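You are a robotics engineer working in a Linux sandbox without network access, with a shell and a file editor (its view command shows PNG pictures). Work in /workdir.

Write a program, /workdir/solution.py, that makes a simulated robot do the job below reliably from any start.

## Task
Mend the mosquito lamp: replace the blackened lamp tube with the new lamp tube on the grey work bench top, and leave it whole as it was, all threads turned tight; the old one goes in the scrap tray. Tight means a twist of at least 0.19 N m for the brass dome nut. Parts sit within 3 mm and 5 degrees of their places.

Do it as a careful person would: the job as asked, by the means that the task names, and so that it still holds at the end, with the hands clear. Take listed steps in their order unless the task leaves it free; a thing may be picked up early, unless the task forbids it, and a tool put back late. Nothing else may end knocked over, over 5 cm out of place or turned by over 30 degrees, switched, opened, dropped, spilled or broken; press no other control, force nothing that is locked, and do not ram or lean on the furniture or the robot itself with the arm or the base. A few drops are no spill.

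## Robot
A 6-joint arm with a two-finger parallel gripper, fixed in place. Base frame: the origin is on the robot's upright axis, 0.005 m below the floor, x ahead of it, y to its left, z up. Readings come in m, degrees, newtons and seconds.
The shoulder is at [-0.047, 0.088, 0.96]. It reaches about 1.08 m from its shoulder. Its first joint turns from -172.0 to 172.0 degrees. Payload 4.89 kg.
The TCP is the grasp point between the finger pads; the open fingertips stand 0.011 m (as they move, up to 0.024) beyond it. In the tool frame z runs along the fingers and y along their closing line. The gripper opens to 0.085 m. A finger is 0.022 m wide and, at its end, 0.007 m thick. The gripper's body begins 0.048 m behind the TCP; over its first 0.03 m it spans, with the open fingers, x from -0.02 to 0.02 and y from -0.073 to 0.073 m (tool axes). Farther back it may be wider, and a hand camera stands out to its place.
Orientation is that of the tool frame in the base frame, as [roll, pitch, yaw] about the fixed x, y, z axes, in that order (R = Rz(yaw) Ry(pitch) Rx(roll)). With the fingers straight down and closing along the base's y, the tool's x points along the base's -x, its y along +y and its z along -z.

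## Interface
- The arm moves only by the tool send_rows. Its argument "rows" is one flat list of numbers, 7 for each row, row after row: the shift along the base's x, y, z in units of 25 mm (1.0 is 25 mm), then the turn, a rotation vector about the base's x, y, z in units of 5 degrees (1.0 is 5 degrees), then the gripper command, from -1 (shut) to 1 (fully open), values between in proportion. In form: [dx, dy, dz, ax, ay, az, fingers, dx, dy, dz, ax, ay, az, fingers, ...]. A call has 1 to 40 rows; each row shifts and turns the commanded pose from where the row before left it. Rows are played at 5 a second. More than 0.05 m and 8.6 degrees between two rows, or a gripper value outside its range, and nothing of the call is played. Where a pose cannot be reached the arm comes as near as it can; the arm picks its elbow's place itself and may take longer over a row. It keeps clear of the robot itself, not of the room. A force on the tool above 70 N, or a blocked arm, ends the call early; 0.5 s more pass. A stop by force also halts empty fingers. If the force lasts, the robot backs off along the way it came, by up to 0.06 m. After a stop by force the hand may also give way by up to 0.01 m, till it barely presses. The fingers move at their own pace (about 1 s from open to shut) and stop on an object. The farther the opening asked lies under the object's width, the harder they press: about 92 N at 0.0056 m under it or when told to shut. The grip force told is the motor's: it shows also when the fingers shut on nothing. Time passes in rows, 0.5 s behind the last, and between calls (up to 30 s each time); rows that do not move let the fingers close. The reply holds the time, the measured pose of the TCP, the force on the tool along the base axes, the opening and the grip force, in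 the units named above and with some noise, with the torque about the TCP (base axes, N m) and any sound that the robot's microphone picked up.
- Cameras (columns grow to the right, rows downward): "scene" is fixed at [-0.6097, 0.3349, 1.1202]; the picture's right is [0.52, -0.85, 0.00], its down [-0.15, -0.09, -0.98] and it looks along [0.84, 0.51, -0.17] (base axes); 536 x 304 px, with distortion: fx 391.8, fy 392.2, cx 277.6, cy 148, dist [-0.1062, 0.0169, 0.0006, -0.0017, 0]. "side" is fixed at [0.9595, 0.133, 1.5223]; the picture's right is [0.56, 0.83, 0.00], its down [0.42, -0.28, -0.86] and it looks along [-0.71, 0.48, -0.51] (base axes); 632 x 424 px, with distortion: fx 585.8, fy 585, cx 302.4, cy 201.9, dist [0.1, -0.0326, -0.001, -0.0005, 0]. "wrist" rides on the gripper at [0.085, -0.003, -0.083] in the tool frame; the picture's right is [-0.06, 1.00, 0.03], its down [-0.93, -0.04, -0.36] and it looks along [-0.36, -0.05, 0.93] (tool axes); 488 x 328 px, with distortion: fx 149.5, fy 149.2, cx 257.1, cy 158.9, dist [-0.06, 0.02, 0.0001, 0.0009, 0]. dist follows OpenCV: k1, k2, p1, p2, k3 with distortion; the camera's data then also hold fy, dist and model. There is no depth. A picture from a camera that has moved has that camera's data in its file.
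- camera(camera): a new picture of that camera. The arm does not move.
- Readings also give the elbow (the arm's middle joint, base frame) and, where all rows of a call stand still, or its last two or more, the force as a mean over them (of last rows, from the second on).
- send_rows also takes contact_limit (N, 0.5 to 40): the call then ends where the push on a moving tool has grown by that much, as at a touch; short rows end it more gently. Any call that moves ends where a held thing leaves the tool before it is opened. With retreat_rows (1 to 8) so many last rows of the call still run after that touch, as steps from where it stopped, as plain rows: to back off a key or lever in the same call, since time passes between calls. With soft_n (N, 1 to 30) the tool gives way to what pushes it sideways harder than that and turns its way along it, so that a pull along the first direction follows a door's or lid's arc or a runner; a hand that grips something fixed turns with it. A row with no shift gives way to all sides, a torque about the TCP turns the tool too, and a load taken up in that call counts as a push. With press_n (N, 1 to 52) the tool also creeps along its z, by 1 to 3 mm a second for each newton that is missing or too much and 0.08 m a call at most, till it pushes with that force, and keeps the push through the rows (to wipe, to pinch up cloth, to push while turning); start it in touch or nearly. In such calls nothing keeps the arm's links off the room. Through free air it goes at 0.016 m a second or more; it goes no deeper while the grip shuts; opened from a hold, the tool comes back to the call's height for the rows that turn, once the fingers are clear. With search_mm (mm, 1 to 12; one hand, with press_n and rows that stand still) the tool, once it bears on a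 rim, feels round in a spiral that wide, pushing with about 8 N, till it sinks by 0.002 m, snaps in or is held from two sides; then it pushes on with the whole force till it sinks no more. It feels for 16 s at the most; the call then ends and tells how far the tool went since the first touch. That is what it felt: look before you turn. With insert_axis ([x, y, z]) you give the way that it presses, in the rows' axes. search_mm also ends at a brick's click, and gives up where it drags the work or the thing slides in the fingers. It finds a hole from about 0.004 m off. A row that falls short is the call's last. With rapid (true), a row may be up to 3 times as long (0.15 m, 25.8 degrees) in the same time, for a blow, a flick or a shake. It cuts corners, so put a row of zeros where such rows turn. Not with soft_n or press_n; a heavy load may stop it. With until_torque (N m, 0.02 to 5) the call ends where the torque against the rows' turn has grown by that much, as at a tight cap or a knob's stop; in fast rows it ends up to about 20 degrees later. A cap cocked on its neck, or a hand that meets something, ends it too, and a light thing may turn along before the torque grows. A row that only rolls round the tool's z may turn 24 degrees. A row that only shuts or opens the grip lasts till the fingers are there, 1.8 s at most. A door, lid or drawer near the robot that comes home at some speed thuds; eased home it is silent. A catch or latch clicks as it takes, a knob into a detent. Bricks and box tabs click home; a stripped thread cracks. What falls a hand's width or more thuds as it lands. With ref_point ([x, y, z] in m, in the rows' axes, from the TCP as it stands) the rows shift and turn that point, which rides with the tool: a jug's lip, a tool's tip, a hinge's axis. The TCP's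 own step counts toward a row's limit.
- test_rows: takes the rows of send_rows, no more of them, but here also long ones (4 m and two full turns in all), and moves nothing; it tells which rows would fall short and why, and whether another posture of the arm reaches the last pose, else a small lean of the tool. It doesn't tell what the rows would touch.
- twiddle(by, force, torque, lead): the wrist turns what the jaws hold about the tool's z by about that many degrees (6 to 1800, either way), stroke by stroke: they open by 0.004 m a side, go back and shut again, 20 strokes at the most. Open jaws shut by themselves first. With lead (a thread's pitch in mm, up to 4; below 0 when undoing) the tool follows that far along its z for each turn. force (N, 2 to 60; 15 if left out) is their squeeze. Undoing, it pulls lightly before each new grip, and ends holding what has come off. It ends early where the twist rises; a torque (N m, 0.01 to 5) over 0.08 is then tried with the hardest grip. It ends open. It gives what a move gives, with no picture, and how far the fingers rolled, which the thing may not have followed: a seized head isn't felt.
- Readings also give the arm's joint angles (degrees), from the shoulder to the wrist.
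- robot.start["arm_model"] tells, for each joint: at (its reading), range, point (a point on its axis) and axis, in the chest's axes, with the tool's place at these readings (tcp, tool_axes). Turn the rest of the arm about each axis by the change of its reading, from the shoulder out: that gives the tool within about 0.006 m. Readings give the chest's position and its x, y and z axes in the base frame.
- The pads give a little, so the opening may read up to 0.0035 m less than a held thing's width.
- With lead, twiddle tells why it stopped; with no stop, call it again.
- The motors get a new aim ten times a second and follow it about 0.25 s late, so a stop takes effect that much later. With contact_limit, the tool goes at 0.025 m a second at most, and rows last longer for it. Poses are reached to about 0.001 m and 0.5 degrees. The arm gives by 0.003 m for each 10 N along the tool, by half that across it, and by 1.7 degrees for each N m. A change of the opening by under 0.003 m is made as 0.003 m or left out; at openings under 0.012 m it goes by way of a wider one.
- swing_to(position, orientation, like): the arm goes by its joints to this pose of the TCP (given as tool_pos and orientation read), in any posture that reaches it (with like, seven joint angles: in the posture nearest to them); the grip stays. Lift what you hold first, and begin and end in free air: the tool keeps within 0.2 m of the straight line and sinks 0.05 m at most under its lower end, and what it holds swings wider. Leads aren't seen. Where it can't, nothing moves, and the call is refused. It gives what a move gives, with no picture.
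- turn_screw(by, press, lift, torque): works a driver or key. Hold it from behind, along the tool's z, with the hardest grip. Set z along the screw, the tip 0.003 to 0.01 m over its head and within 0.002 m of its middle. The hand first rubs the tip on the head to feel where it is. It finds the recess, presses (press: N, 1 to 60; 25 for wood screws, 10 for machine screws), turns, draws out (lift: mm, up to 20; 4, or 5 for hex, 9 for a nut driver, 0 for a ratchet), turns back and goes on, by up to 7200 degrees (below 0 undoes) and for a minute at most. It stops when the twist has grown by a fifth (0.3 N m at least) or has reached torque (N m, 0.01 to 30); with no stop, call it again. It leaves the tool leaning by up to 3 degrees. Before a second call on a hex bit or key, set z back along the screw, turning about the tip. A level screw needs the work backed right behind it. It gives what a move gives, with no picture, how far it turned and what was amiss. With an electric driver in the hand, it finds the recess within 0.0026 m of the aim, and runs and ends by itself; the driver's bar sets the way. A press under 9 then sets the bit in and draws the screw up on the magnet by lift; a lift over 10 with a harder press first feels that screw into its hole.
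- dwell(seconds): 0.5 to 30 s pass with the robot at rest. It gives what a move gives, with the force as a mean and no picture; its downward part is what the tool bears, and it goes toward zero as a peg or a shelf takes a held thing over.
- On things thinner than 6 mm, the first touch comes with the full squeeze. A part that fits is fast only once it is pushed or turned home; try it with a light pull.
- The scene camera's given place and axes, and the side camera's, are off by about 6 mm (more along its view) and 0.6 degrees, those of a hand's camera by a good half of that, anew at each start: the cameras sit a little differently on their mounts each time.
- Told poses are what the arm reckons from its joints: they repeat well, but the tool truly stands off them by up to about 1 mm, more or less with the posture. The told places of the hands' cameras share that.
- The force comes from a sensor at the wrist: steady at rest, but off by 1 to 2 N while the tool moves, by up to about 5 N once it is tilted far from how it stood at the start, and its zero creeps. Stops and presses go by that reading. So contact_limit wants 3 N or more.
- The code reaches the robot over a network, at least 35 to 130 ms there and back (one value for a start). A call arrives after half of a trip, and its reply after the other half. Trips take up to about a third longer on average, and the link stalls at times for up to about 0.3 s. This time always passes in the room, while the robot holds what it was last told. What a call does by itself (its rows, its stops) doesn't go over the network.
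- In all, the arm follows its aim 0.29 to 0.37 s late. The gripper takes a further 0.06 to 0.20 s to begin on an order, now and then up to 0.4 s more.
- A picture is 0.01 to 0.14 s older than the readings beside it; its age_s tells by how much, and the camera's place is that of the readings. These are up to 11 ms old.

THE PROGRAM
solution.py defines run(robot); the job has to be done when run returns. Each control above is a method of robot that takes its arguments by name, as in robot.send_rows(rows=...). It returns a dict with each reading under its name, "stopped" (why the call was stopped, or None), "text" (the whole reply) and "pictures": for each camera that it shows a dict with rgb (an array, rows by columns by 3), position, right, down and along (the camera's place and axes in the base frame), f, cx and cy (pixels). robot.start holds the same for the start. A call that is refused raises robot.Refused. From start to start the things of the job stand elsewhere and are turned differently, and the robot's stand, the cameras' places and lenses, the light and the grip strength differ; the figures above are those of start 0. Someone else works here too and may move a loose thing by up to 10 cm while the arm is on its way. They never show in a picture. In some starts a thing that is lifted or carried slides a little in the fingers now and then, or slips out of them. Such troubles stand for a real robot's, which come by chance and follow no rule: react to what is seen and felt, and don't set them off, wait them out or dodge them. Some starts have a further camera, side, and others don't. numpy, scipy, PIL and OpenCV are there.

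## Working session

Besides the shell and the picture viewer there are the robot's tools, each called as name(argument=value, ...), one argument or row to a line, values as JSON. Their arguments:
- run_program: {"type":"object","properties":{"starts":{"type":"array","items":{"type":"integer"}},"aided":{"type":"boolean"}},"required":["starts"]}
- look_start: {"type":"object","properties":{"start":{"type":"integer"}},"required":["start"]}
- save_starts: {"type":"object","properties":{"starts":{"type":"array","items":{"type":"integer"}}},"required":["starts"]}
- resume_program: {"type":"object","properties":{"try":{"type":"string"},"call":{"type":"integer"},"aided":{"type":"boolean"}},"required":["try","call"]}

Start 0 reads:
t: 0.0
tool_pos: [0.3188, 0.5255, 1.1118]
orientation: [180.0, 0.1, 179.9]
contact_force: [0.1, -0.1, -0.2]
torque: [0.01, 0.0, 0.0]
finger_gap: 0.0852
grasp_force: 0.2
joint angles: [50.6, 10.7, 0.0, 82.8, 93.5, 90.1, 50.7]
elbow: [0.105, 0.065, 1.378]
chest position: [-0.0, 0.0001, 0.9598]
chest axes: [[1.0, -0.0004, 0.0], [0.0004, 1.0, 0.0], [0.0, 0.0, 1.0]]
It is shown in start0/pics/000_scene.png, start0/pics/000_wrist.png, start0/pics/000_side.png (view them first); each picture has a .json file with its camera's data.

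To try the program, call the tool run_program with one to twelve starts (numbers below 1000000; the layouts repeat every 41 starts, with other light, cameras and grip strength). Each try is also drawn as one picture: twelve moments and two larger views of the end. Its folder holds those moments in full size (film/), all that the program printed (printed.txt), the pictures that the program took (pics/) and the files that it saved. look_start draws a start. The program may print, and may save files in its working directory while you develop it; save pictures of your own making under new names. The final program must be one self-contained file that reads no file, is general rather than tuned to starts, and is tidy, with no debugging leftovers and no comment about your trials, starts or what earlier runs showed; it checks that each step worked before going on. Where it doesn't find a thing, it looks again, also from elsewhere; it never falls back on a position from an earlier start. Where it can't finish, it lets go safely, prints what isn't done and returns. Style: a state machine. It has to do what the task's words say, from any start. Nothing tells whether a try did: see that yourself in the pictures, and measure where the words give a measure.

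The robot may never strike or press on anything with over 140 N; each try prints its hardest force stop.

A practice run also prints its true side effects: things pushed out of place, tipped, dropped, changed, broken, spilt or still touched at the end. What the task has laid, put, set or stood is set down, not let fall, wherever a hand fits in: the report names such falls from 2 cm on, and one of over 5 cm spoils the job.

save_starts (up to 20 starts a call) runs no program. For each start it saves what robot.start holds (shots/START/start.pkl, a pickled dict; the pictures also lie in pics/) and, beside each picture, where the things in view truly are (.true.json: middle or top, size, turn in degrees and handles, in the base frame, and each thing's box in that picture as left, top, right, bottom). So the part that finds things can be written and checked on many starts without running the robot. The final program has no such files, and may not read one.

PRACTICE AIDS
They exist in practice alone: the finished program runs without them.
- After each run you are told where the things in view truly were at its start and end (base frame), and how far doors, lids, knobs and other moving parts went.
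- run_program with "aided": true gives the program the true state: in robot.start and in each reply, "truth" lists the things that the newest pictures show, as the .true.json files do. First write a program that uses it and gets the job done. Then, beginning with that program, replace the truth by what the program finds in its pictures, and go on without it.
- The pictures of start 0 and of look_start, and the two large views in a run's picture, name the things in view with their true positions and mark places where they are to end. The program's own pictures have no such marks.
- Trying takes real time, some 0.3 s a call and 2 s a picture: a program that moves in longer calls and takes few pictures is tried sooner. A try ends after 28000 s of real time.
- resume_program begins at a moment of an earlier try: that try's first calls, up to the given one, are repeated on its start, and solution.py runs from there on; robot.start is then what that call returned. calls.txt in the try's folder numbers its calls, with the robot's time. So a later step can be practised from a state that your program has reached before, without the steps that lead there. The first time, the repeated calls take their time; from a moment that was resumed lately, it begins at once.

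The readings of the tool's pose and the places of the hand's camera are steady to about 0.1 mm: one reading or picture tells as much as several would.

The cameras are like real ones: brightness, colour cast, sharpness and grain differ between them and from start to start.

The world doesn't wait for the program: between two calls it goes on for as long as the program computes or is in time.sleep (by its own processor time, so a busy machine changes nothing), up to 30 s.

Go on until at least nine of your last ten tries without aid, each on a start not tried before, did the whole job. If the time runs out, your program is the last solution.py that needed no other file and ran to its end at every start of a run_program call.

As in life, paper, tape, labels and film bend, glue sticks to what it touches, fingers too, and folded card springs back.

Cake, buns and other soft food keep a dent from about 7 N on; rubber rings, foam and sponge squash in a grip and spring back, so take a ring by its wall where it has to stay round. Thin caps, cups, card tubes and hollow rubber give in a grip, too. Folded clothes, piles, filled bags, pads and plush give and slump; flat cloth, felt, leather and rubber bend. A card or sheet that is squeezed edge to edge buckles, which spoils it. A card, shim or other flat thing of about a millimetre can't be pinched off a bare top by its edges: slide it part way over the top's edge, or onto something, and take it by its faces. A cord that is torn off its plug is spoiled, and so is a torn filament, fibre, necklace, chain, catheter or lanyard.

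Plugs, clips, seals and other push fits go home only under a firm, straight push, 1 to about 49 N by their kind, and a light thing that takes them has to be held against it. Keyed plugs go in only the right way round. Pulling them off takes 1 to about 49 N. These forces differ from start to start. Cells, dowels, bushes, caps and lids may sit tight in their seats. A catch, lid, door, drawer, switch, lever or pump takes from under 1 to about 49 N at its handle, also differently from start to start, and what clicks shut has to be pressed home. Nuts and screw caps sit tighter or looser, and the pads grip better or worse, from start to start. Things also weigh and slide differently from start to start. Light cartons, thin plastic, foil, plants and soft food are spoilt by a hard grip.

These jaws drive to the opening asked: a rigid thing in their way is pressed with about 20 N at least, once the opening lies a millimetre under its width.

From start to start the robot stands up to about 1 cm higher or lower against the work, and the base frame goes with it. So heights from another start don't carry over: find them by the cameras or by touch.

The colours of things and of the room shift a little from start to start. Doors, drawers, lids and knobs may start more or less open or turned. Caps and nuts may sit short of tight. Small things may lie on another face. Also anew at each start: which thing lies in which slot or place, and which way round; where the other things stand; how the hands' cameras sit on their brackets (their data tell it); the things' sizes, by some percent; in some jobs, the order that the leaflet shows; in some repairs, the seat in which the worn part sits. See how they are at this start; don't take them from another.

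```bash
cd /workdir; ls -laR . | head -50; cat start0/pics/*.json; nproc; python3 -V
```

```text
.:
total 16
drwxr-xr-x  4 agent agent 4096 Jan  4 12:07 .
drwxr-xr-x 22 root  root  4096 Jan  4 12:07 ..
drwxr-xr-x  2 agent agent 4096 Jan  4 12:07 pics
drwxr-xr-x  3 agent agent 4096 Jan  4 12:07 start0

./pics:
total 8
drwxr-xr-x 2 agent agent 4096 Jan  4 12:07 .
drwxr-xr-x 4 agent agent 4096 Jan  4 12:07 ..

./start0:
total 12
drwxr-xr-x 3 agent agent 4096 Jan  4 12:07 .
drwxr-xr-x 4 agent agent 4096 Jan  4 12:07 ..
drwxr-xr-x 2 agent agent 4096 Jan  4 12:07 pics

./start0/pics:
total 924
drwxr-xr-x 2 agent agent   4096 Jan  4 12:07 .
drwxr-xr-x 3 agent agent   4096 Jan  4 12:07 ..
-rw-r--r-- 1 agent agent    278 Jan  1  1970 000_scene.json
-rw-r--r-- 1 agent agent 266083 Jan  1  1970 000_scene.png
-rw-r--r-- 1 agent agent    270 Jan  1  1970 000_side.json
-rw-r--r-- 1 agent agent 404085 Jan  1  1970 000_side.png
-rw-r--r-- 1 agent agent    271 Jan  1  1970 000_wrist.json
-rw-r--r-- 1 agent agent 251965 Jan  1  1970 000_wrist.png
{"position": [-0.6097, 0.3349, 1.1202], "right": [0.5216, -0.8532, 0.0], "down": [-0.1483, -0.0907, -0.9848], "along": [0.8402, 0.5136, -0.1738], "f": 391.8, "cx": 277.6, "cy": 148.0, "fy": 392.2, "dist": [-0.1062, 0.0169, 0.0006, -0.0017, 0], "model": "radial", "age_s": 0.024}{"position": [0.9595, 0.133, 1.5223], "right": [0.561, 0.8278, 0.0], "down": [0.4187, -0.2838, -0.8626], "along": [-0.7141, 0.484, -0.5058], "f": 585.8, "cx": 302.4, "cy": 201.9, "fy": 585.0, "dist": [0.1, -0.0326, -0.001, -0.0005, 0], "model": "radial", "age_s": 0.016}{"position": [0.2329, 0.5224, 1.195], "right": [0.0569, 0.998, -0.0284], "down": [0.9311, -0.0428, 0.3623], "along": [0.3602, -0.047, -0.9316], "f": 149.5, "cx": 257.1, "cy": 158.9, "fy": 149.2, "dist": [-0.06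, 0.02, 0.0001, 0.0009, 0], "model": "radial", "age_s": 0.018}2
Python 3.13.15
```

View /workdir/start0/pics/000_scene.png

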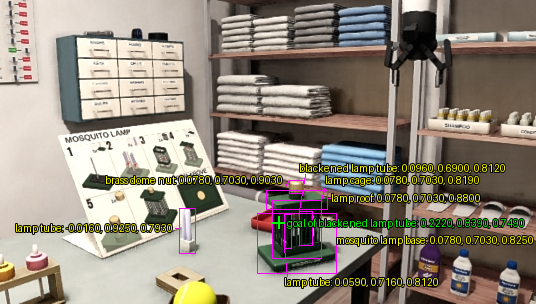

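View /workdir/start0/pics/000_wrist.png

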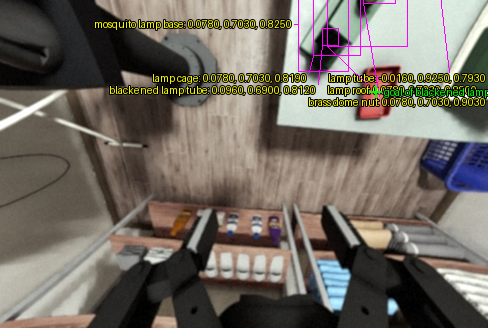

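View /workdir/start0/pics/000_side.png

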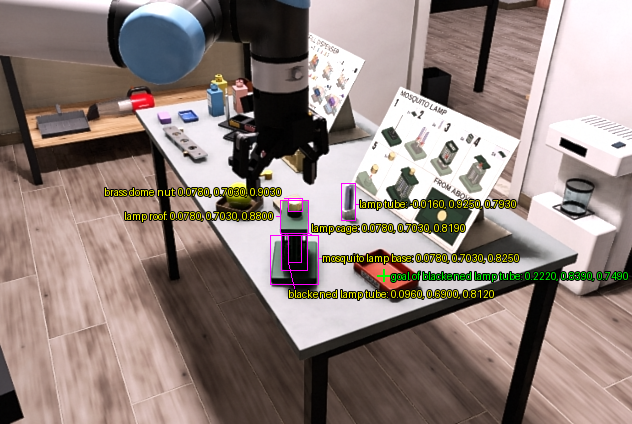

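save_starts(
  starts=[0,1,2,3,4,5,6,7,8,9,10,11,12,13,14,15,16,17,18,19],
)

```text
shots/0: start.pkl, pics/000_scene.true.json, pics/000_wrist.true.json, pics/000_side.true.json
shots/1: start.pkl, pics/000_scene.true.json, pics/000_wrist.true.json, pics/000_side.true.json
shots/2: start.pkl, pics/000_scene.true.json, pics/000_wrist.true.json, pics/000_side.true.json
shots/3: start.pkl, pics/000_scene.true.json, pics/000_wrist.true.json, pics/000_side.true.json
shots/4: start.pkl, pics/000_scene.true.json, pics/000_wrist.true.json, pics/000_side.true.json
shots/5: start.pkl, pics/000_scene.true.json, pics/000_wrist.true.json, pics/000_side.true.json
shots/6: start.pkl, pics/000_scene.true.json, pics/000_wrist.true.json, pics/000_side.true.json
shots/7: start.pkl, pics/000_scene.true.json, pics/000_wrist.true.json, pics/000_side.true.json
shots/8: start.pkl, pics/000_scene.true.json, pics/000_wrist.true.json, pics/000_side.true.json
shots/9: start.pkl, pics/000_scene.true.json, pics/000_wrist.true.json, pics/000_side.true.json
shots/10: start.pkl, pics/000_scene.true.json, pics/000_wrist.true.json, pics/000_side.true.json
shots/11: start.pkl, pics/000_scene.true.json, pics/000_wrist.true.json, pics/000_side.true.json
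shots/12: start.pkl, pics/000_scene.true.json, pics/000_wrist.true.json, pics/000_side.true.json
shots/13: start.pkl, pics/000_scene.true.json, pics/000_wrist.true.json, pics/000_side.true.json
shots/14: start.pkl, pics/000_scene.true.json, pics/000_wrist.true.json, pics/000_side.true.json
shots/15: start.pkl, pics/000_scene.true.json, pics/000_wrist.true.json, pics/000_side.true.json
shots/16: start.pkl, pics/000_scene.true.json, pics/000_wrist.true.json, pics/000_side.true.json
shots/17: start.pkl, pics/000_scene.true.json, pics/000_wrist.true.json, pics/000_side.true.json
shots/18: start.pkl, pics/000_scene.true.json, pics/000_wrist.true.json, pics/000_side.true.json
shots/19: start.pkl, pics/000_scene.true.json, pics/000_wrist.true.json, pics/000_side.true.json
```

```bash
cd /workdir; ls -R shots | head -30; cat shots/0/pics/*scene.true.json; python3 -c "
import pickle
d=pickle.load(open('shots/0/start.pkl','rb'))
for k,v in d.items():
    if k!='pictures': print(k,v)
for k,v in d['pictures'].items():
    print(k,{a:(b if a!='rgb' else b.shape) for a,b in v.items()})
"; pip list 2>/dev/null; free -g; which gcc g++ cc
```

```text
shots:
0
1
10
11
12
13
14
15
16
17
18
19
2
3
4
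5
6
7
8
9

shots/0:
pics
start.pkl

shots/0/pics:
000_scene.json
000_scene.png
000_scene.true.json
{"time_s": 0.0, "things": [{"name": "mosquito lamp base", "centre": [0.078, 0.703, 0.825], "size": [0.141, 0.098, 0.159], "yaw": -35.0, "tilt": 0, "foot_top_z": [0.745, 0.904], "box": [257, 213, 336, 273]}, {"name": "lamp tube", "centre": [-0.016, 0.925, 0.793], "size": [0.016, 0.031, 0.096], "yaw": 175.0, "tilt": 0, "foot_top_z": [0.745, 0.841], "box": [179, 208, 195, 253]}, {"name": "lamp tube", "centre": [0.059, 0.716, 0.812], "size": [0.016, 0.031, 0.096], "yaw": -35.0, "tilt": 0, "foot_top_z": [0.765, 0.86], "box": [284, 214, 291, 248]}, {"name": "lamp cage", "centre": [0.078, 0.703, 0.819], "size": [0.086, 0.053, 0.109], "yaw": -35.0, "tilt": 0, "foot_top_z": [0.765, 0.874], "box": [272, 200, 321, 258]}, {"name": "lamp roof", "centre": [0.078, 0.703, 0.88], "size": [0.113, 0.057, 0.023], "yaw": -35.0, "tilt": 0, "foot_top_z": [0.868, 0.892], "box": [266, 190, 327, 209]}, {"name": "brass dome nut", "centre": [0.078, 0.703, 0.903], "size": [0.027, 0.027, 0.021], "yaw": 88.0, "tilt": 0, "foot_top_z": [0.893, 0.913], "box": [289, 180, 303, 193]}, {"name": "blackened lamp tube", "centre": [0.096, 0.69, 0.812], "size": [0.016, 0.031, 0.096], "yaw": -35.0, "tilt": 0, "foot_top_z": [0.765, 0.86], "box": [299, 211, 312, 245]}, {"name": "scrap tray", "top": [0.222, 0.839, 0.749], "size": [0.117, 0.074], "yaw": 0.0}]}stopped None
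text t: 0.0
tool_pos: [0.3188, 0.5255, 1.1118]
orientation: [180.0, 0.1, 179.9]
contact_force: [0.1, -0.1, -0.2]
torque: [0.01, 0.0, 0.0]
finger_gap: 0.0852
grasp_force: 0.2
joint angles: [50.6, 10.7, 0.0, 82.8, 93.5, 90.1, 50.7]
elbow: [0.105, 0.065, 1.378]
chest position: [-0.0, 0.0001, 0.9598]
chest axes: [[1.0, -0.0004, 0.0], [0.0004, 1.0, 0.0], [0.0, 0.0, 1.0]]
t 0.0
tool_pos [0.3188, 0.5255, 1.1118]
orientation [180.0, 0.1, 179.9]
contact_force [0.1, -0.1, -0.2]
torque [0.01, 0.0, 0.0]
finger_gap 0.0852
grasp_force 0.2
joint angles [50.6, 10.7, 0.0, 82.8, 93.5, 90.1, 50.7]
elbow [0.105, 0.065, 1.378]
chest position [-0.0, 0.0001, 0.9598]
chest axes [[1.0, -0.0004, 0.0], [0.0004, 1.0, 0.0], [0.0, 0.0, 1.0]]
arm_model {'at': [50.63, 10.7, 0.0, 82.76, 93.47, 90.08, 50.68], 'range': [[-170.0, 170.0], [-95.0, 112.0], [0.0, 0.0], [2.0, 164.0], [-66.0, 273.0], [-170.0, 170.0], [-175.0, 175.0]], 'point': [[0.06, 0.0, 0.0], [-0.0467, 0.0875, 0.0], [-0.0467, 0.0875, 0.0], [0.1046, 0.0654, 0.4176], [0.3529, 0.3679, 0.394], [0.2547, 0.4485, 0.394], [0.3182, 0.5257, 0.294]], 'axis': [[0.0, 0.0, 1.0], [-0.7731, 0.6343, 0.0], [0.0, 0.0, 0.0], [-0.7731, 0.6343, 0.0], [0.7731, -0.6343, 0.0], [-0.6343, -0.7731, -0.0003], [0.0013, -0.0007, -1.0]], 'slides': [False, False, False, False, False, False, False], 'tcp': [0.3184, 0.5256, 0.152], 'tool_axes': [[-1.0, 0.0009, -0.0013], [0.0009, 1.0, -0.0007], [0.0013, -0.0007, -1.0]]}
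scene {'position': array([-0.6097,  0.3349,  1.1202]), 'right': array([ 0.5216, -0.8532,  0.    ]), 'down': array([-0.1483, -0.0907, -0.9848]), 'along': array([ 0.8402,  0.5136, -0.1738]), 'f': 391.8, 'cx': 277.6, 'cy': 148.0, 'fy': 392.2, 'dist': array([-0.1062,  0.0169,  0.0006, -0.0017,  0.    ]), 'model': 'radial', 'age_s': 0.024, 'rgb': (304, 536, 3)}
wrist {'position': array([0.2329, 0.5224, 1.195 ]), 'right': array([ 0.0569,  0.998 , -0.0284]), 'down': array([ 0.9311, -0.0428,  0.3623]), 'along': array([ 0.3602, -0.047 , -0.9316]), 'f': 149.5, 'cx': 257.1, 'cy': 158.9, 'fy': 149.2, 'dist': array([-0.06  ,  0.02  ,  0.0001,  0.0009,  0.    ]), 'model': 'radial', 'age_s': 0.018, 'rgb': (328, 488, 3)}
side {'position': array([0.9595, 0.133 , 1.5223]), 'right': array([0.561 , 0.8278, 0.    ]), 'down': array([ 0.4187, -0.2838, -0.8626]), 'along': array([-0.7141,  0.484 , -0.5058]), 'f': 585.8, 'cx': 302.4, 'cy': 201.9, 'fy': 585.0, 'dist': array([ 0.1   , -0.0326, -0.001 , -0.0005,  0.    ]), 'model': 'radial', 'age_s': 0.016, 'rgb': (424, 632, 3)}
               total        used        free      shared  buff/cache   available
Mem:               3           0           3           0           0           3
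Swap:              0           0           0which: no gcc in (/usr/local/sbin:/usr/local/bin:/usr/sbin:/usr/bin:/sbin:/bin)
which: no g++ in (/usr/local/sbin:/usr/local/bin:/usr/sbin:/usr/bin:/sbin:/bin)
which: no cc in (/usr/local/sbin:/usr/local/bin:/usr/sbin:/usr/bin:/sbin:/bin)
```

```bash
cd /workdir; python3 -c "
import numpy,scipy,cv2,PIL;print(numpy.__version__,scipy.__version__,cv2.__version__,PIL.__version__)
import pkgutil; print([m.name for m in pkgutil.iter_modules() if 'site' in str(m.module_finder)])"
cat > summ.py <<'E'
import json,glob,pickle,sys,os
def truth(s):
    out=[]
    for f in sorted(glob.glob(f'shots/{s}/pics/*.true.json')):
        for t in json.load(open(f))['things']:
            t=dict(t); t.pop('box',None)
            if t not in out: out.append(t)
    return out
if __name__=='__main__':
  for s in sys.argv[1:]:
    d=pickle.load(open(f'shots/{s}/start.pkl','rb'))
    print('==',s,d['tool_pos'],d['orientation'],d['joint angles'],d['chest position'])
    for k,v in d['pictures'].items(): print('   ',k,v['position'],v['along'],v['f'],v['rgb'].shape,v['dist'])
    for t in sorted(truth(s),key=lambda t:t['name']): print('  ',*t.values())
E
python3 summ.py 0 1 2 3 4 5 6 7 8
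```

```text
2.3.5 1.16.1 4.12.0 12.3.0
['OpenGL', 'PIL', 'absl', 'etils', 'fsspec', 'glfw', 'importlib_resources', 'mujoco', 'numpy', 'scipy', 'typing_extensions', 'zipp']
== 0 [0.3188, 0.5255, 1.1118] [180.0, 0.1, 179.9] [50.6, 10.7, 0.0, 82.8, 93.5, 90.1, 50.7] [-0.0, 0.0001, 0.9598]
    scene [-0.6097  0.3349  1.1202] [ 0.8402  0.5136 -0.1738] 391.8 (304, 536, 3) [-0.1062  0.0169  0.0006 -0.0017  0.    ]
    wrist [0.2329 0.5224 1.195 ] [ 0.3602 -0.047  -0.9316] 149.5 (328, 488, 3) [-0.06    0.02    0.0001  0.0009  0.    ]
    side [0.9595 0.133  1.5223] [-0.7141  0.484  -0.5058] 585.8 (424, 632, 3) [ 0.1    -0.0326 -0.001  -0.0005  0.    ]
   blackened lamp tube [0.096, 0.69, 0.812] [0.016, 0.031, 0.096] -35.0 0 [0.765, 0.86]
   brass dome nut [0.078, 0.703, 0.903] [0.027, 0.027, 0.021] 88.0 0 [0.893, 0.913]
   lamp cage [0.078, 0.703, 0.819] [0.086, 0.053, 0.109] -35.0 0 [0.765, 0.874]
   lamp roof [0.078, 0.703, 0.88] [0.113, 0.057, 0.023] -35.0 0 [0.868, 0.892]
   lamp tube [-0.016, 0.925, 0.793] [0.016, 0.031, 0.096] 175.0 0 [0.745, 0.841]
   lamp tube [0.059, 0.716, 0.812] [0.016, 0.031, 0.096] -35.0 0 [0.765, 0.86]
   mosquito lamp base [0.078, 0.703, 0.825] [0.141, 0.098, 0.159] -35.0 0 [0.745, 0.904]
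   scrap tray [0.222, 0.839, 0.749] [0.117, 0.074] 0.0
== 1 [0.2338, 0.4101, 1.0958] [180.0, 0.0, 180.0] [49.5, -8.8, 0.0, 104.9, 96.1, 90.0, 49.6] [-0.0001, 0.0001, 0.96]
    scene [-0.5764  0.3281  1.2796] [ 0.9339  0.2561 -0.2496] 403.7 (304, 536, 3) [-0.1255  0.0103 -0.0009 -0.0015  0.    ]
    wrist [0.1517 0.4143 1.1785] [ 0.4586  0.0108 -0.8886] 166.2 (328, 488, 3) [-0.0713  0.0332  0.0007  0.0013  0.    ]
    side [-0.0303  0.7774  1.5349] [ 0.6768 -0.2406 -0.6957] 574.8 (424, 632, 3) [ 0.0819 -0.0093 -0.0011 -0.001   0.    ]
   blackened lamp tube [0.542, 0.661, 0.809] [0.015, 0.031, 0.094] -69.0 0 [0.762, 0.856]
   brass dome nut [0.534, 0.682, 0.899] [0.027, 0.027, 0.02] 63.0 0 [0.888, 0.909]
   lamp cage [0.534, 0.682, 0.816] [0.085, 0.052, 0.108] -69.0 0 [0.762, 0.87]
   lamp roof [0.534, 0.682, 0.876] [0.112, 0.056, 0.023] -69.0 0 [0.864, 0.887]
   lamp tube [0.507, 0.872, 0.79] [0.015, 0.031, 0.094] 71.0 0 [0.743, 0.837]
   lamp tube [0.526, 0.703, 0.809] [0.015, 0.031, 0.094] -69.0 0 [0.762, 0.856]
   mosquito lamp base [0.534, 0.682, 0.821] [0.139, 0.096, 0.157] -69.0 0 [0.743, 0.9]
   scrap tray [0.753, 0.599, 0.747] [0.114, 0.077] -38.0
== 2 [-0.0069, 0.5364, 1.0353] [-180.0, 0.0, -179.9] [82.8, 6.2, 0.0, 99.4, 105.6, 90.0, 82.7] [0.0, 0.0, 0.9599]
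    scene [ 0.9105 -0.1629  1.1854] [-0.6787  0.7045 -0.2076] 391.8 (304, 536, 3) [-0.1061  0.0144  0.0007 -0.0002  0.    ]
    wrist [-0.0852  0.5383  1.1151] [ 0.4089 -0.046  -0.9114] 166.3 (328, 488, 3) [-0.0777  0.0116  0.0013  0.0009  0.    ]
    side [1.1559 1.336  1.9062] [-0.6686 -0.3715 -0.6442] 580.0 (424, 632, 3) [ 0.0889 -0.0048  0.0005  0.0002  0.    ]
   blackened lamp tube [0.151, 0.625, 0.807] [0.015, 0.031, 0.095] -8.0 0 [0.76, 0.855]
   brass dome nut [0.129, 0.628, 0.896] [0.027, 0.027, 0.02] -8.0 0 [0.886, 0.906]
   brown lost property dish [-0.218, 0.695, 0.753] [0.099, 0.099, 0.026] -60.0 0 [0.74, 0.766]
   lamp cage [0.129, 0.628, 0.814] [0.085, 0.052, 0.108] -8.0 0 [0.76, 0.868]
   lamp roof [0.129, 0.628, 0.874] [0.112, 0.056, 0.023] -8.0 0 [0.862, 0.886]
   lamp tube [0.188, 0.722, 0.788] [0.015, 0.031, 0.095] -169.0 0 [0.74, 0.835]
   lamp tube [0.107, 0.631, 0.807] [0.015, 0.031, 0.095] -8.0 0 [0.76, 0.855]
   mosquito lamp base [0.129, 0.628, 0.819] [0.139, 0.097, 0.158] -8.0 0 [0.741, 0.898]
   scrap tray [0.28, 0.775, 0.744] [0.117, 0.084] -21.0
   tennis ball [-0.218, 0.695, 0.777] [0.066, 0.066, 0.066] -60.0 0 [0.744, 0.81]
== 3 [0.1227, 0.4647, 1.1295] [-179.9, 0.0, 180.0] [65.7, -5.7, 0.0, 97.3, 91.5, 90.0, 65.7] [-0.0, -0.0001, 0.96]
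    scene [-0.3665  0.921   1.0789] [ 0.9326 -0.3157 -0.1749] 387.9 (304, 536, 3) [-0.0785  0.026   0.0009 -0.0002  0.    ]
    wrist [0.0394 0.4672 1.2123] [ 0.3902 -0.0326 -0.9202] 160.5 (328, 488, 3) [-0.0443  0.0286  0.0003 -0.0003  0.    ]
    side [-0.1081  0.7231  1.601 ] [ 0.6223 -0.0767 -0.779 ] 574.3 (424, 632, 3) [ 0.0745 -0.0233 -0.001   0.0007  0.    ]
   blackened lamp tube [0.482, 0.727, 0.806] [0.016, 0.032, 0.097] -74.0 0 [0.758, 0.855]
   brass dome nut [0.476, 0.749, 0.899] [0.028, 0.028, 0.021] 86.0 0 [0.888, 0.909]
   lamp cage [0.476, 0.749, 0.813] [0.088, 0.054, 0.111] -74.0 0 [0.758, 0.869]
   lamp roof [0.476, 0.749, 0.875] [0.115, 0.058, 0.024] -74.0 0 [0.863, 0.887]
   lamp tube [0.279, 0.852, 0.787] [0.016, 0.032, 0.097] 78.0 0 [0.738, 0.835]
   lamp tube [0.469, 0.771, 0.806] [0.016, 0.032, 0.097] -74.0 0 [0.758, 0.855]
   mosquito lamp base [0.476, 0.749, 0.819] [0.143, 0.099, 0.162] -74.0 0 [0.738, 0.9]
   scrap tray [0.626, 0.629, 0.742] [0.129, 0.074] -37.0
== 4 [-0.0796, 0.555, 1.0922] [180.0, 0.0, 180.0] [90.6, 9.1, 0.0, 87.6, 96.6, 90.0, 90.6] [0.0001, 0.0001, 0.96]
    scene [ 0.4816 -0.0796  1.1608] [-0.3355  0.9076 -0.2526] 384.1 (304, 536, 3) [-0.1213  0.0284  0.0028  0.0007  0.    ]
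    wrist [-0.1607  0.5595  1.1734] [ 0.4841  0.0364 -0.8743] 188.3 (328, 488, 3) [-0.0618  0.0017 -0.0001 -0.0003  0.    ]
    side [ 0.5111 -0.1011  1.7668] [-0.2631  0.6488 -0.714 ] 574.3 (424, 632, 3) [ 0.0499 -0.0194  0.0011  0.      0.    ]
   blackened lamp tube [0.306, 0.582, 0.802] [0.016, 0.032, 0.097] -16.0 0 [0.754, 0.851]
   brass dome nut [0.284, 0.589, 0.893] [0.028, 0.028, 0.021] -131.0 0 [0.883, 0.904]
   brown lost property dish [0.061, 0.768, 0.747] [0.093, 0.093, 0.025] 22.0 0 [0.734, 0.76]
   lamp cage [0.284, 0.589, 0.809] [0.087, 0.053, 0.111] -16.0 0 [0.754, 0.865]
   lamp roof [0.284, 0.589, 0.871] [0.115, 0.057, 0.024] -16.0 0 [0.859, 0.883]
   lamp tube [0.483, 0.686, 0.783] [0.016, 0.032, 0.097] -137.0 0 [0.734, 0.831]
   lamp tube [0.262, 0.595, 0.802] [0.016, 0.032, 0.097] -16.0 0 [0.754, 0.851]
   mosquito lamp base [0.284, 0.589, 0.815] [0.142, 0.099, 0.161] -16.0 0 [0.734, 0.895]
   scrap tray [0.317, 0.745, 0.738] [0.128, 0.074] -117.0
   tennis ball [0.061, 0.768, 0.771] [0.066, 0.066, 0.066] 22.0 0 [0.738, 0.804]
   thumb nut [-0.122, 0.742, 0.744] [0.023, 0.023, 0.02] -72.0 0 [0.734, 0.754]
== 5 [0.3517, 0.3487, 1.0511] [179.9, 0.2, -179.9] [33.0, -6.5, 0.0, 109.7, 103.4, 90.0, 32.9] [-0.0001, 0.0, 0.9601]
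    scene [ 0.5411 -0.5426  1.1247] [-0.0993  0.9818 -0.1618] 380.3 (304, 536, 3) [-0.0956  0.0312 -0.0007 -0.0012  0.    ]
    wrist [0.2667 0.3442 1.135 ] [ 0.4628  0.061  -0.8843] 152.2 (328, 488, 3) [-0.0458  0.0224 -0.0023  0.0003  0.    ]
    side [ 0.6019 -0.0289  1.4304] [-0.2067  0.7799 -0.5908] 580.0 (424, 632, 3) [ 0.0934 -0.0148 -0.0007 -0.0009  0.    ]
   blackened lamp tube [0.436, 0.667, 0.806] [0.016, 0.031, 0.096] -19.0 0 [0.758, 0.854]
   brass dome nut [0.415, 0.675, 0.896] [0.027, 0.027, 0.021] -19.0 0 [0.886, 0.906]
   lamp cage [0.415, 0.675, 0.813] [0.086, 0.053, 0.11] -19.0 0 [0.758, 0.868]
   lamp roof [0.415, 0.675, 0.874] [0.114, 0.057, 0.024] -19.0 0 [0.862, 0.886]
   lamp tube [0.323, 0.791, 0.787] [0.016, 0.031, 0.096] -130.0 0 [0.739, 0.835]
   lamp tube [0.394, 0.682, 0.806] [0.016, 0.031, 0.096] -19.0 0 [0.758, 0.854]
   mosquito lamp base [0.415, 0.675, 0.819] [0.141, 0.098, 0.16] -19.0 0 [0.739, 0.899]
   scrap tray [0.581, 0.564, 0.743] [0.128, 0.078] -51.0
   scrap tray [0.581, 0.564, 0.754] [0.139, 0.087, 0.03] -51.0 0 [0.739, 0.769]
== 6 [0.4975, 0.2733, 1.0552] [-180.0, 0.0, 180.0] [16.9, 2.1, 0.0, 100.8, 102.9, 90.0, 16.9] [0.0002, 0.0, 0.96]
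    scene [-0.9161  0.2925  1.1336] [ 0.9429  0.3025 -0.1393] 384.1 (304, 536, 3) [-1.005e-01  1.000e-02  5.000e-04  1.000e-04  0.000e+00]
    wrist [0.4206 0.2709 1.1366] [ 0.4208  0.0257 -0.9068] 160.9 (328, 488, 3) [-0.1009  0.0169  0.0008  0.0014  0.    ]
    side [-0.3598  0.2105  1.4309] [ 0.7345  0.4742 -0.4854] 504.5 (424, 632, 3) [ 0.0905 -0.0158  0.0021 -0.0015  0.    ]
   blackened lamp tube [0.335, 0.657, 0.811] [0.016, 0.032, 0.096] -28.0 0 [0.763, 0.859]
   brass dome nut [0.315, 0.668, 0.903] [0.028, 0.028, 0.021] -50.0 0 [0.893, 0.913]
   lamp cage [0.315, 0.668, 0.818] [0.087, 0.053, 0.11] -28.0 0 [0.763, 0.873]
   lamp roof [0.315, 0.668, 0.879] [0.114, 0.057, 0.024] -28.0 0 [0.867, 0.891]
   lamp tube [0.195, 0.904, 0.792] [0.016, 0.032, 0.096] -124.0 0 [0.743, 0.84]
   lamp tube [0.295, 0.678, 0.811] [0.016, 0.032, 0.096] -28.0 0 [0.763, 0.859]
   mosquito lamp base [0.315, 0.668, 0.824] [0.142, 0.098, 0.16] -28.0 0 [0.743, 0.904]
   scrap tray [0.352, 0.842, 0.748] [0.111, 0.08] -10.0
== 7 [-0.1017, 0.5842, 1.1093] [179.9, 0.0, 180.0] [92.7, 13.5, 0.0, 79.7, 93.3, 90.0, 92.7] [0.0002, -0.0, 0.9599]
    scene [1.1724 0.3662 1.3422] [-0.8916  0.2714 -0.3625] 387.9 (304, 536, 3) [-0.1159  0.0386 -0.0004 -0.0011  0.    ]
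    wrist [-0.1795  0.5834  1.1906] [ 0.459  -0.0643 -0.886 ] 150.6 (328, 488, 3) [-0.0668  0.0224 -0.002  -0.0019  0.    ]
    side [-0.497   0.308   1.3556] [ 0.7997  0.4071 -0.4413] 568.6 (424, 632, 3) [ 0.0698 -0.0226  0.0017  0.0007  0.    ]
   blackened lamp tube [0.227, 0.617, 0.814] [0.016, 0.031, 0.096] 12.0 0 [0.766, 0.862]
   brass dome nut [0.205, 0.613, 0.904] [0.027, 0.027, 0.021] 148.0 0 [0.894, 0.914]
   brown lost property dish [-0.08, 0.705, 0.758] [0.095, 0.095, 0.025] -7.0 0 [0.746, 0.771]
   lamp cage [0.205, 0.613, 0.821] [0.086, 0.053, 0.11] 12.0 0 [0.766, 0.876]
   lamp roof [0.205, 0.613, 0.882] [0.114, 0.057, 0.024] 12.0 0 [0.87, 0.893]
   lamp tube [0.058, 0.835, 0.794] [0.016, 0.031, 0.096] -34.0 0 [0.746, 0.842]
   lamp tube [0.183, 0.608, 0.814] [0.016, 0.031, 0.096] 12.0 0 [0.766, 0.862]
   mosquito lamp base [0.205, 0.613, 0.826] [0.141, 0.098, 0.16] 12.0 0 [0.746, 0.906]
   pink pump [-0.164, 0.9, 0.81] [0.034, 0.034, 0.101] -8.0 0 [0.759, 0.86]
   scrap tray [0.257, 0.788, 0.75] [0.114, 0.084] 139.0
   teal pump head [-0.262, 0.786, 0.757] [0.025, 0.047, 0.022] -27.0 0 [0.746, 0.768]
   tennis ball [-0.08, 0.705, 0.783] [0.066, 0.066, 0.066] -7.0 0 [0.75, 0.816]
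   thumb nut [-0.276, 0.697, 0.757] [0.024, 0.024, 0.021] -20.0 0 [0.746, 0.767]
   thumb nut [-0.324, 0.726, 0.757] [0.024, 0.024, 0.021] 16.0 0 [0.746, 0.767]
   yellow pump [-0.218, 0.908, 0.81] [0.034, 0.034, 0.101] -8.0 0 [0.759, 0.86]
   yellow pump head [-0.206, 0.835, 0.757] [0.025, 0.047, 0.022] 44.0 0 [0.746, 0.768]
== 8 [0.2604, 0.4037, 1.1045] [180.0, 0.0, -180.0] [46.3, -8.1, 0.0, 103.2, 95.0, 90.0, 46.3] [-0.0, 0.0001, 0.9599]
    scene [-0.381   0.418   1.1184] [ 0.9744  0.0603 -0.2164] 384.1 (304, 536, 3) [-0.0628  0.0146  0.0001 -0.0014  0.    ]
    wrist [0.1837 0.4079 1.1855] [ 0.3994  0.0028 -0.9168] 188.2 (328, 488, 3) [-0.1002  0.0127  0.0002  0.0007  0.    ]
    side [-0.3407  0.4285  1.8122] [ 0.6362  0.0175 -0.7713] 562.9 (424, 632, 3) [ 0.0965 -0.0223  0.0014 -0.0001  0.    ]
   blackened lamp tube [0.374, 0.526, 0.803] [0.016, 0.031, 0.096] -74.0 0 [0.755, 0.851]
   brass dome nut [0.368, 0.547, 0.893] [0.027, 0.027, 0.021] -74.0 0 [0.883, 0.903]
   brown lost property dish [0.192, 0.639, 0.748] [0.097, 0.097, 0.024] -62.0 0 [0.736, 0.76]
   lamp cage [0.368, 0.547, 0.81] [0.086, 0.053, 0.11] -74.0 0 [0.755, 0.865]
   lamp roof [0.368, 0.547, 0.871] [0.114, 0.057, 0.023] -74.0 0 [0.859, 0.883]
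   lamp tube [0.265, 0.691, 0.784] [0.016, 0.031, 0.096] -174.0 0 [0.736, 0.832]
   lamp tube [0.362, 0.569, 0.803] [0.016, 0.031, 0.096] -74.0 0 [0.755, 0.851]
   mosquito lamp base [0.368, 0.547, 0.816] [0.141, 0.098, 0.16] -74.0 0 [0.736, 0.895]
   scrap tray [0.485, 0.436, 0.74] [0.116, 0.079] -113.0
   scrap tray [0.485, 0.436, 0.75] [0.125, 0.089, 0.028] -113.0 0 [0.736, 0.764]
   tennis ball [0.192, 0.639, 0.773] [0.066, 0.066, 0.066] -62.0 0 [0.74, 0.806]
```

```bash
cd /workdir; mkdir -p v; cat > mont.py <<'E'
import cv2,numpy as np
def mont(ims,cols,out,size=None,labels=None):
    h=max(i.shape[0] for i in ims); w=max(i.shape[1] for i in ims)
    rows=(len(ims)+cols-1)//cols
    M=np.zeros((rows*h,cols*w,3),np.uint8)
    for k,i in enumerate(ims):
        if i.ndim==2: i=np.dstack([i]*3)
        r,c=divmod(k,cols); M[r*h:r*h+i.shape[0],c*w:c*w+i.shape[1]]=i
        if labels: cv2.putText(M,str(labels[k]),(c*w+3,r*h+14),0,0.5,(255,255,0),1)
    cv2.imwrite(out,M[...,::-1])
E
python3 -c "
import pickle
from mont import *
D=[pickle.load(open(f'shots/{s}/start.pkl','rb')) for s in range(20)]
mont([d['pictures']['scene']['rgb'] for d in D[:12]],3,'v/a.png',labels=list(range(20)))
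mont([d['pictures']['wrist']['rgb'] for d in D[:12]],3,'v/b.png',labels=list(range(20)))
mont([d['pictures']['side']['rgb'] for d in D[:9]],3,'v/c.png',labels=list(range(20)))
"
```

```text
(no output)
```

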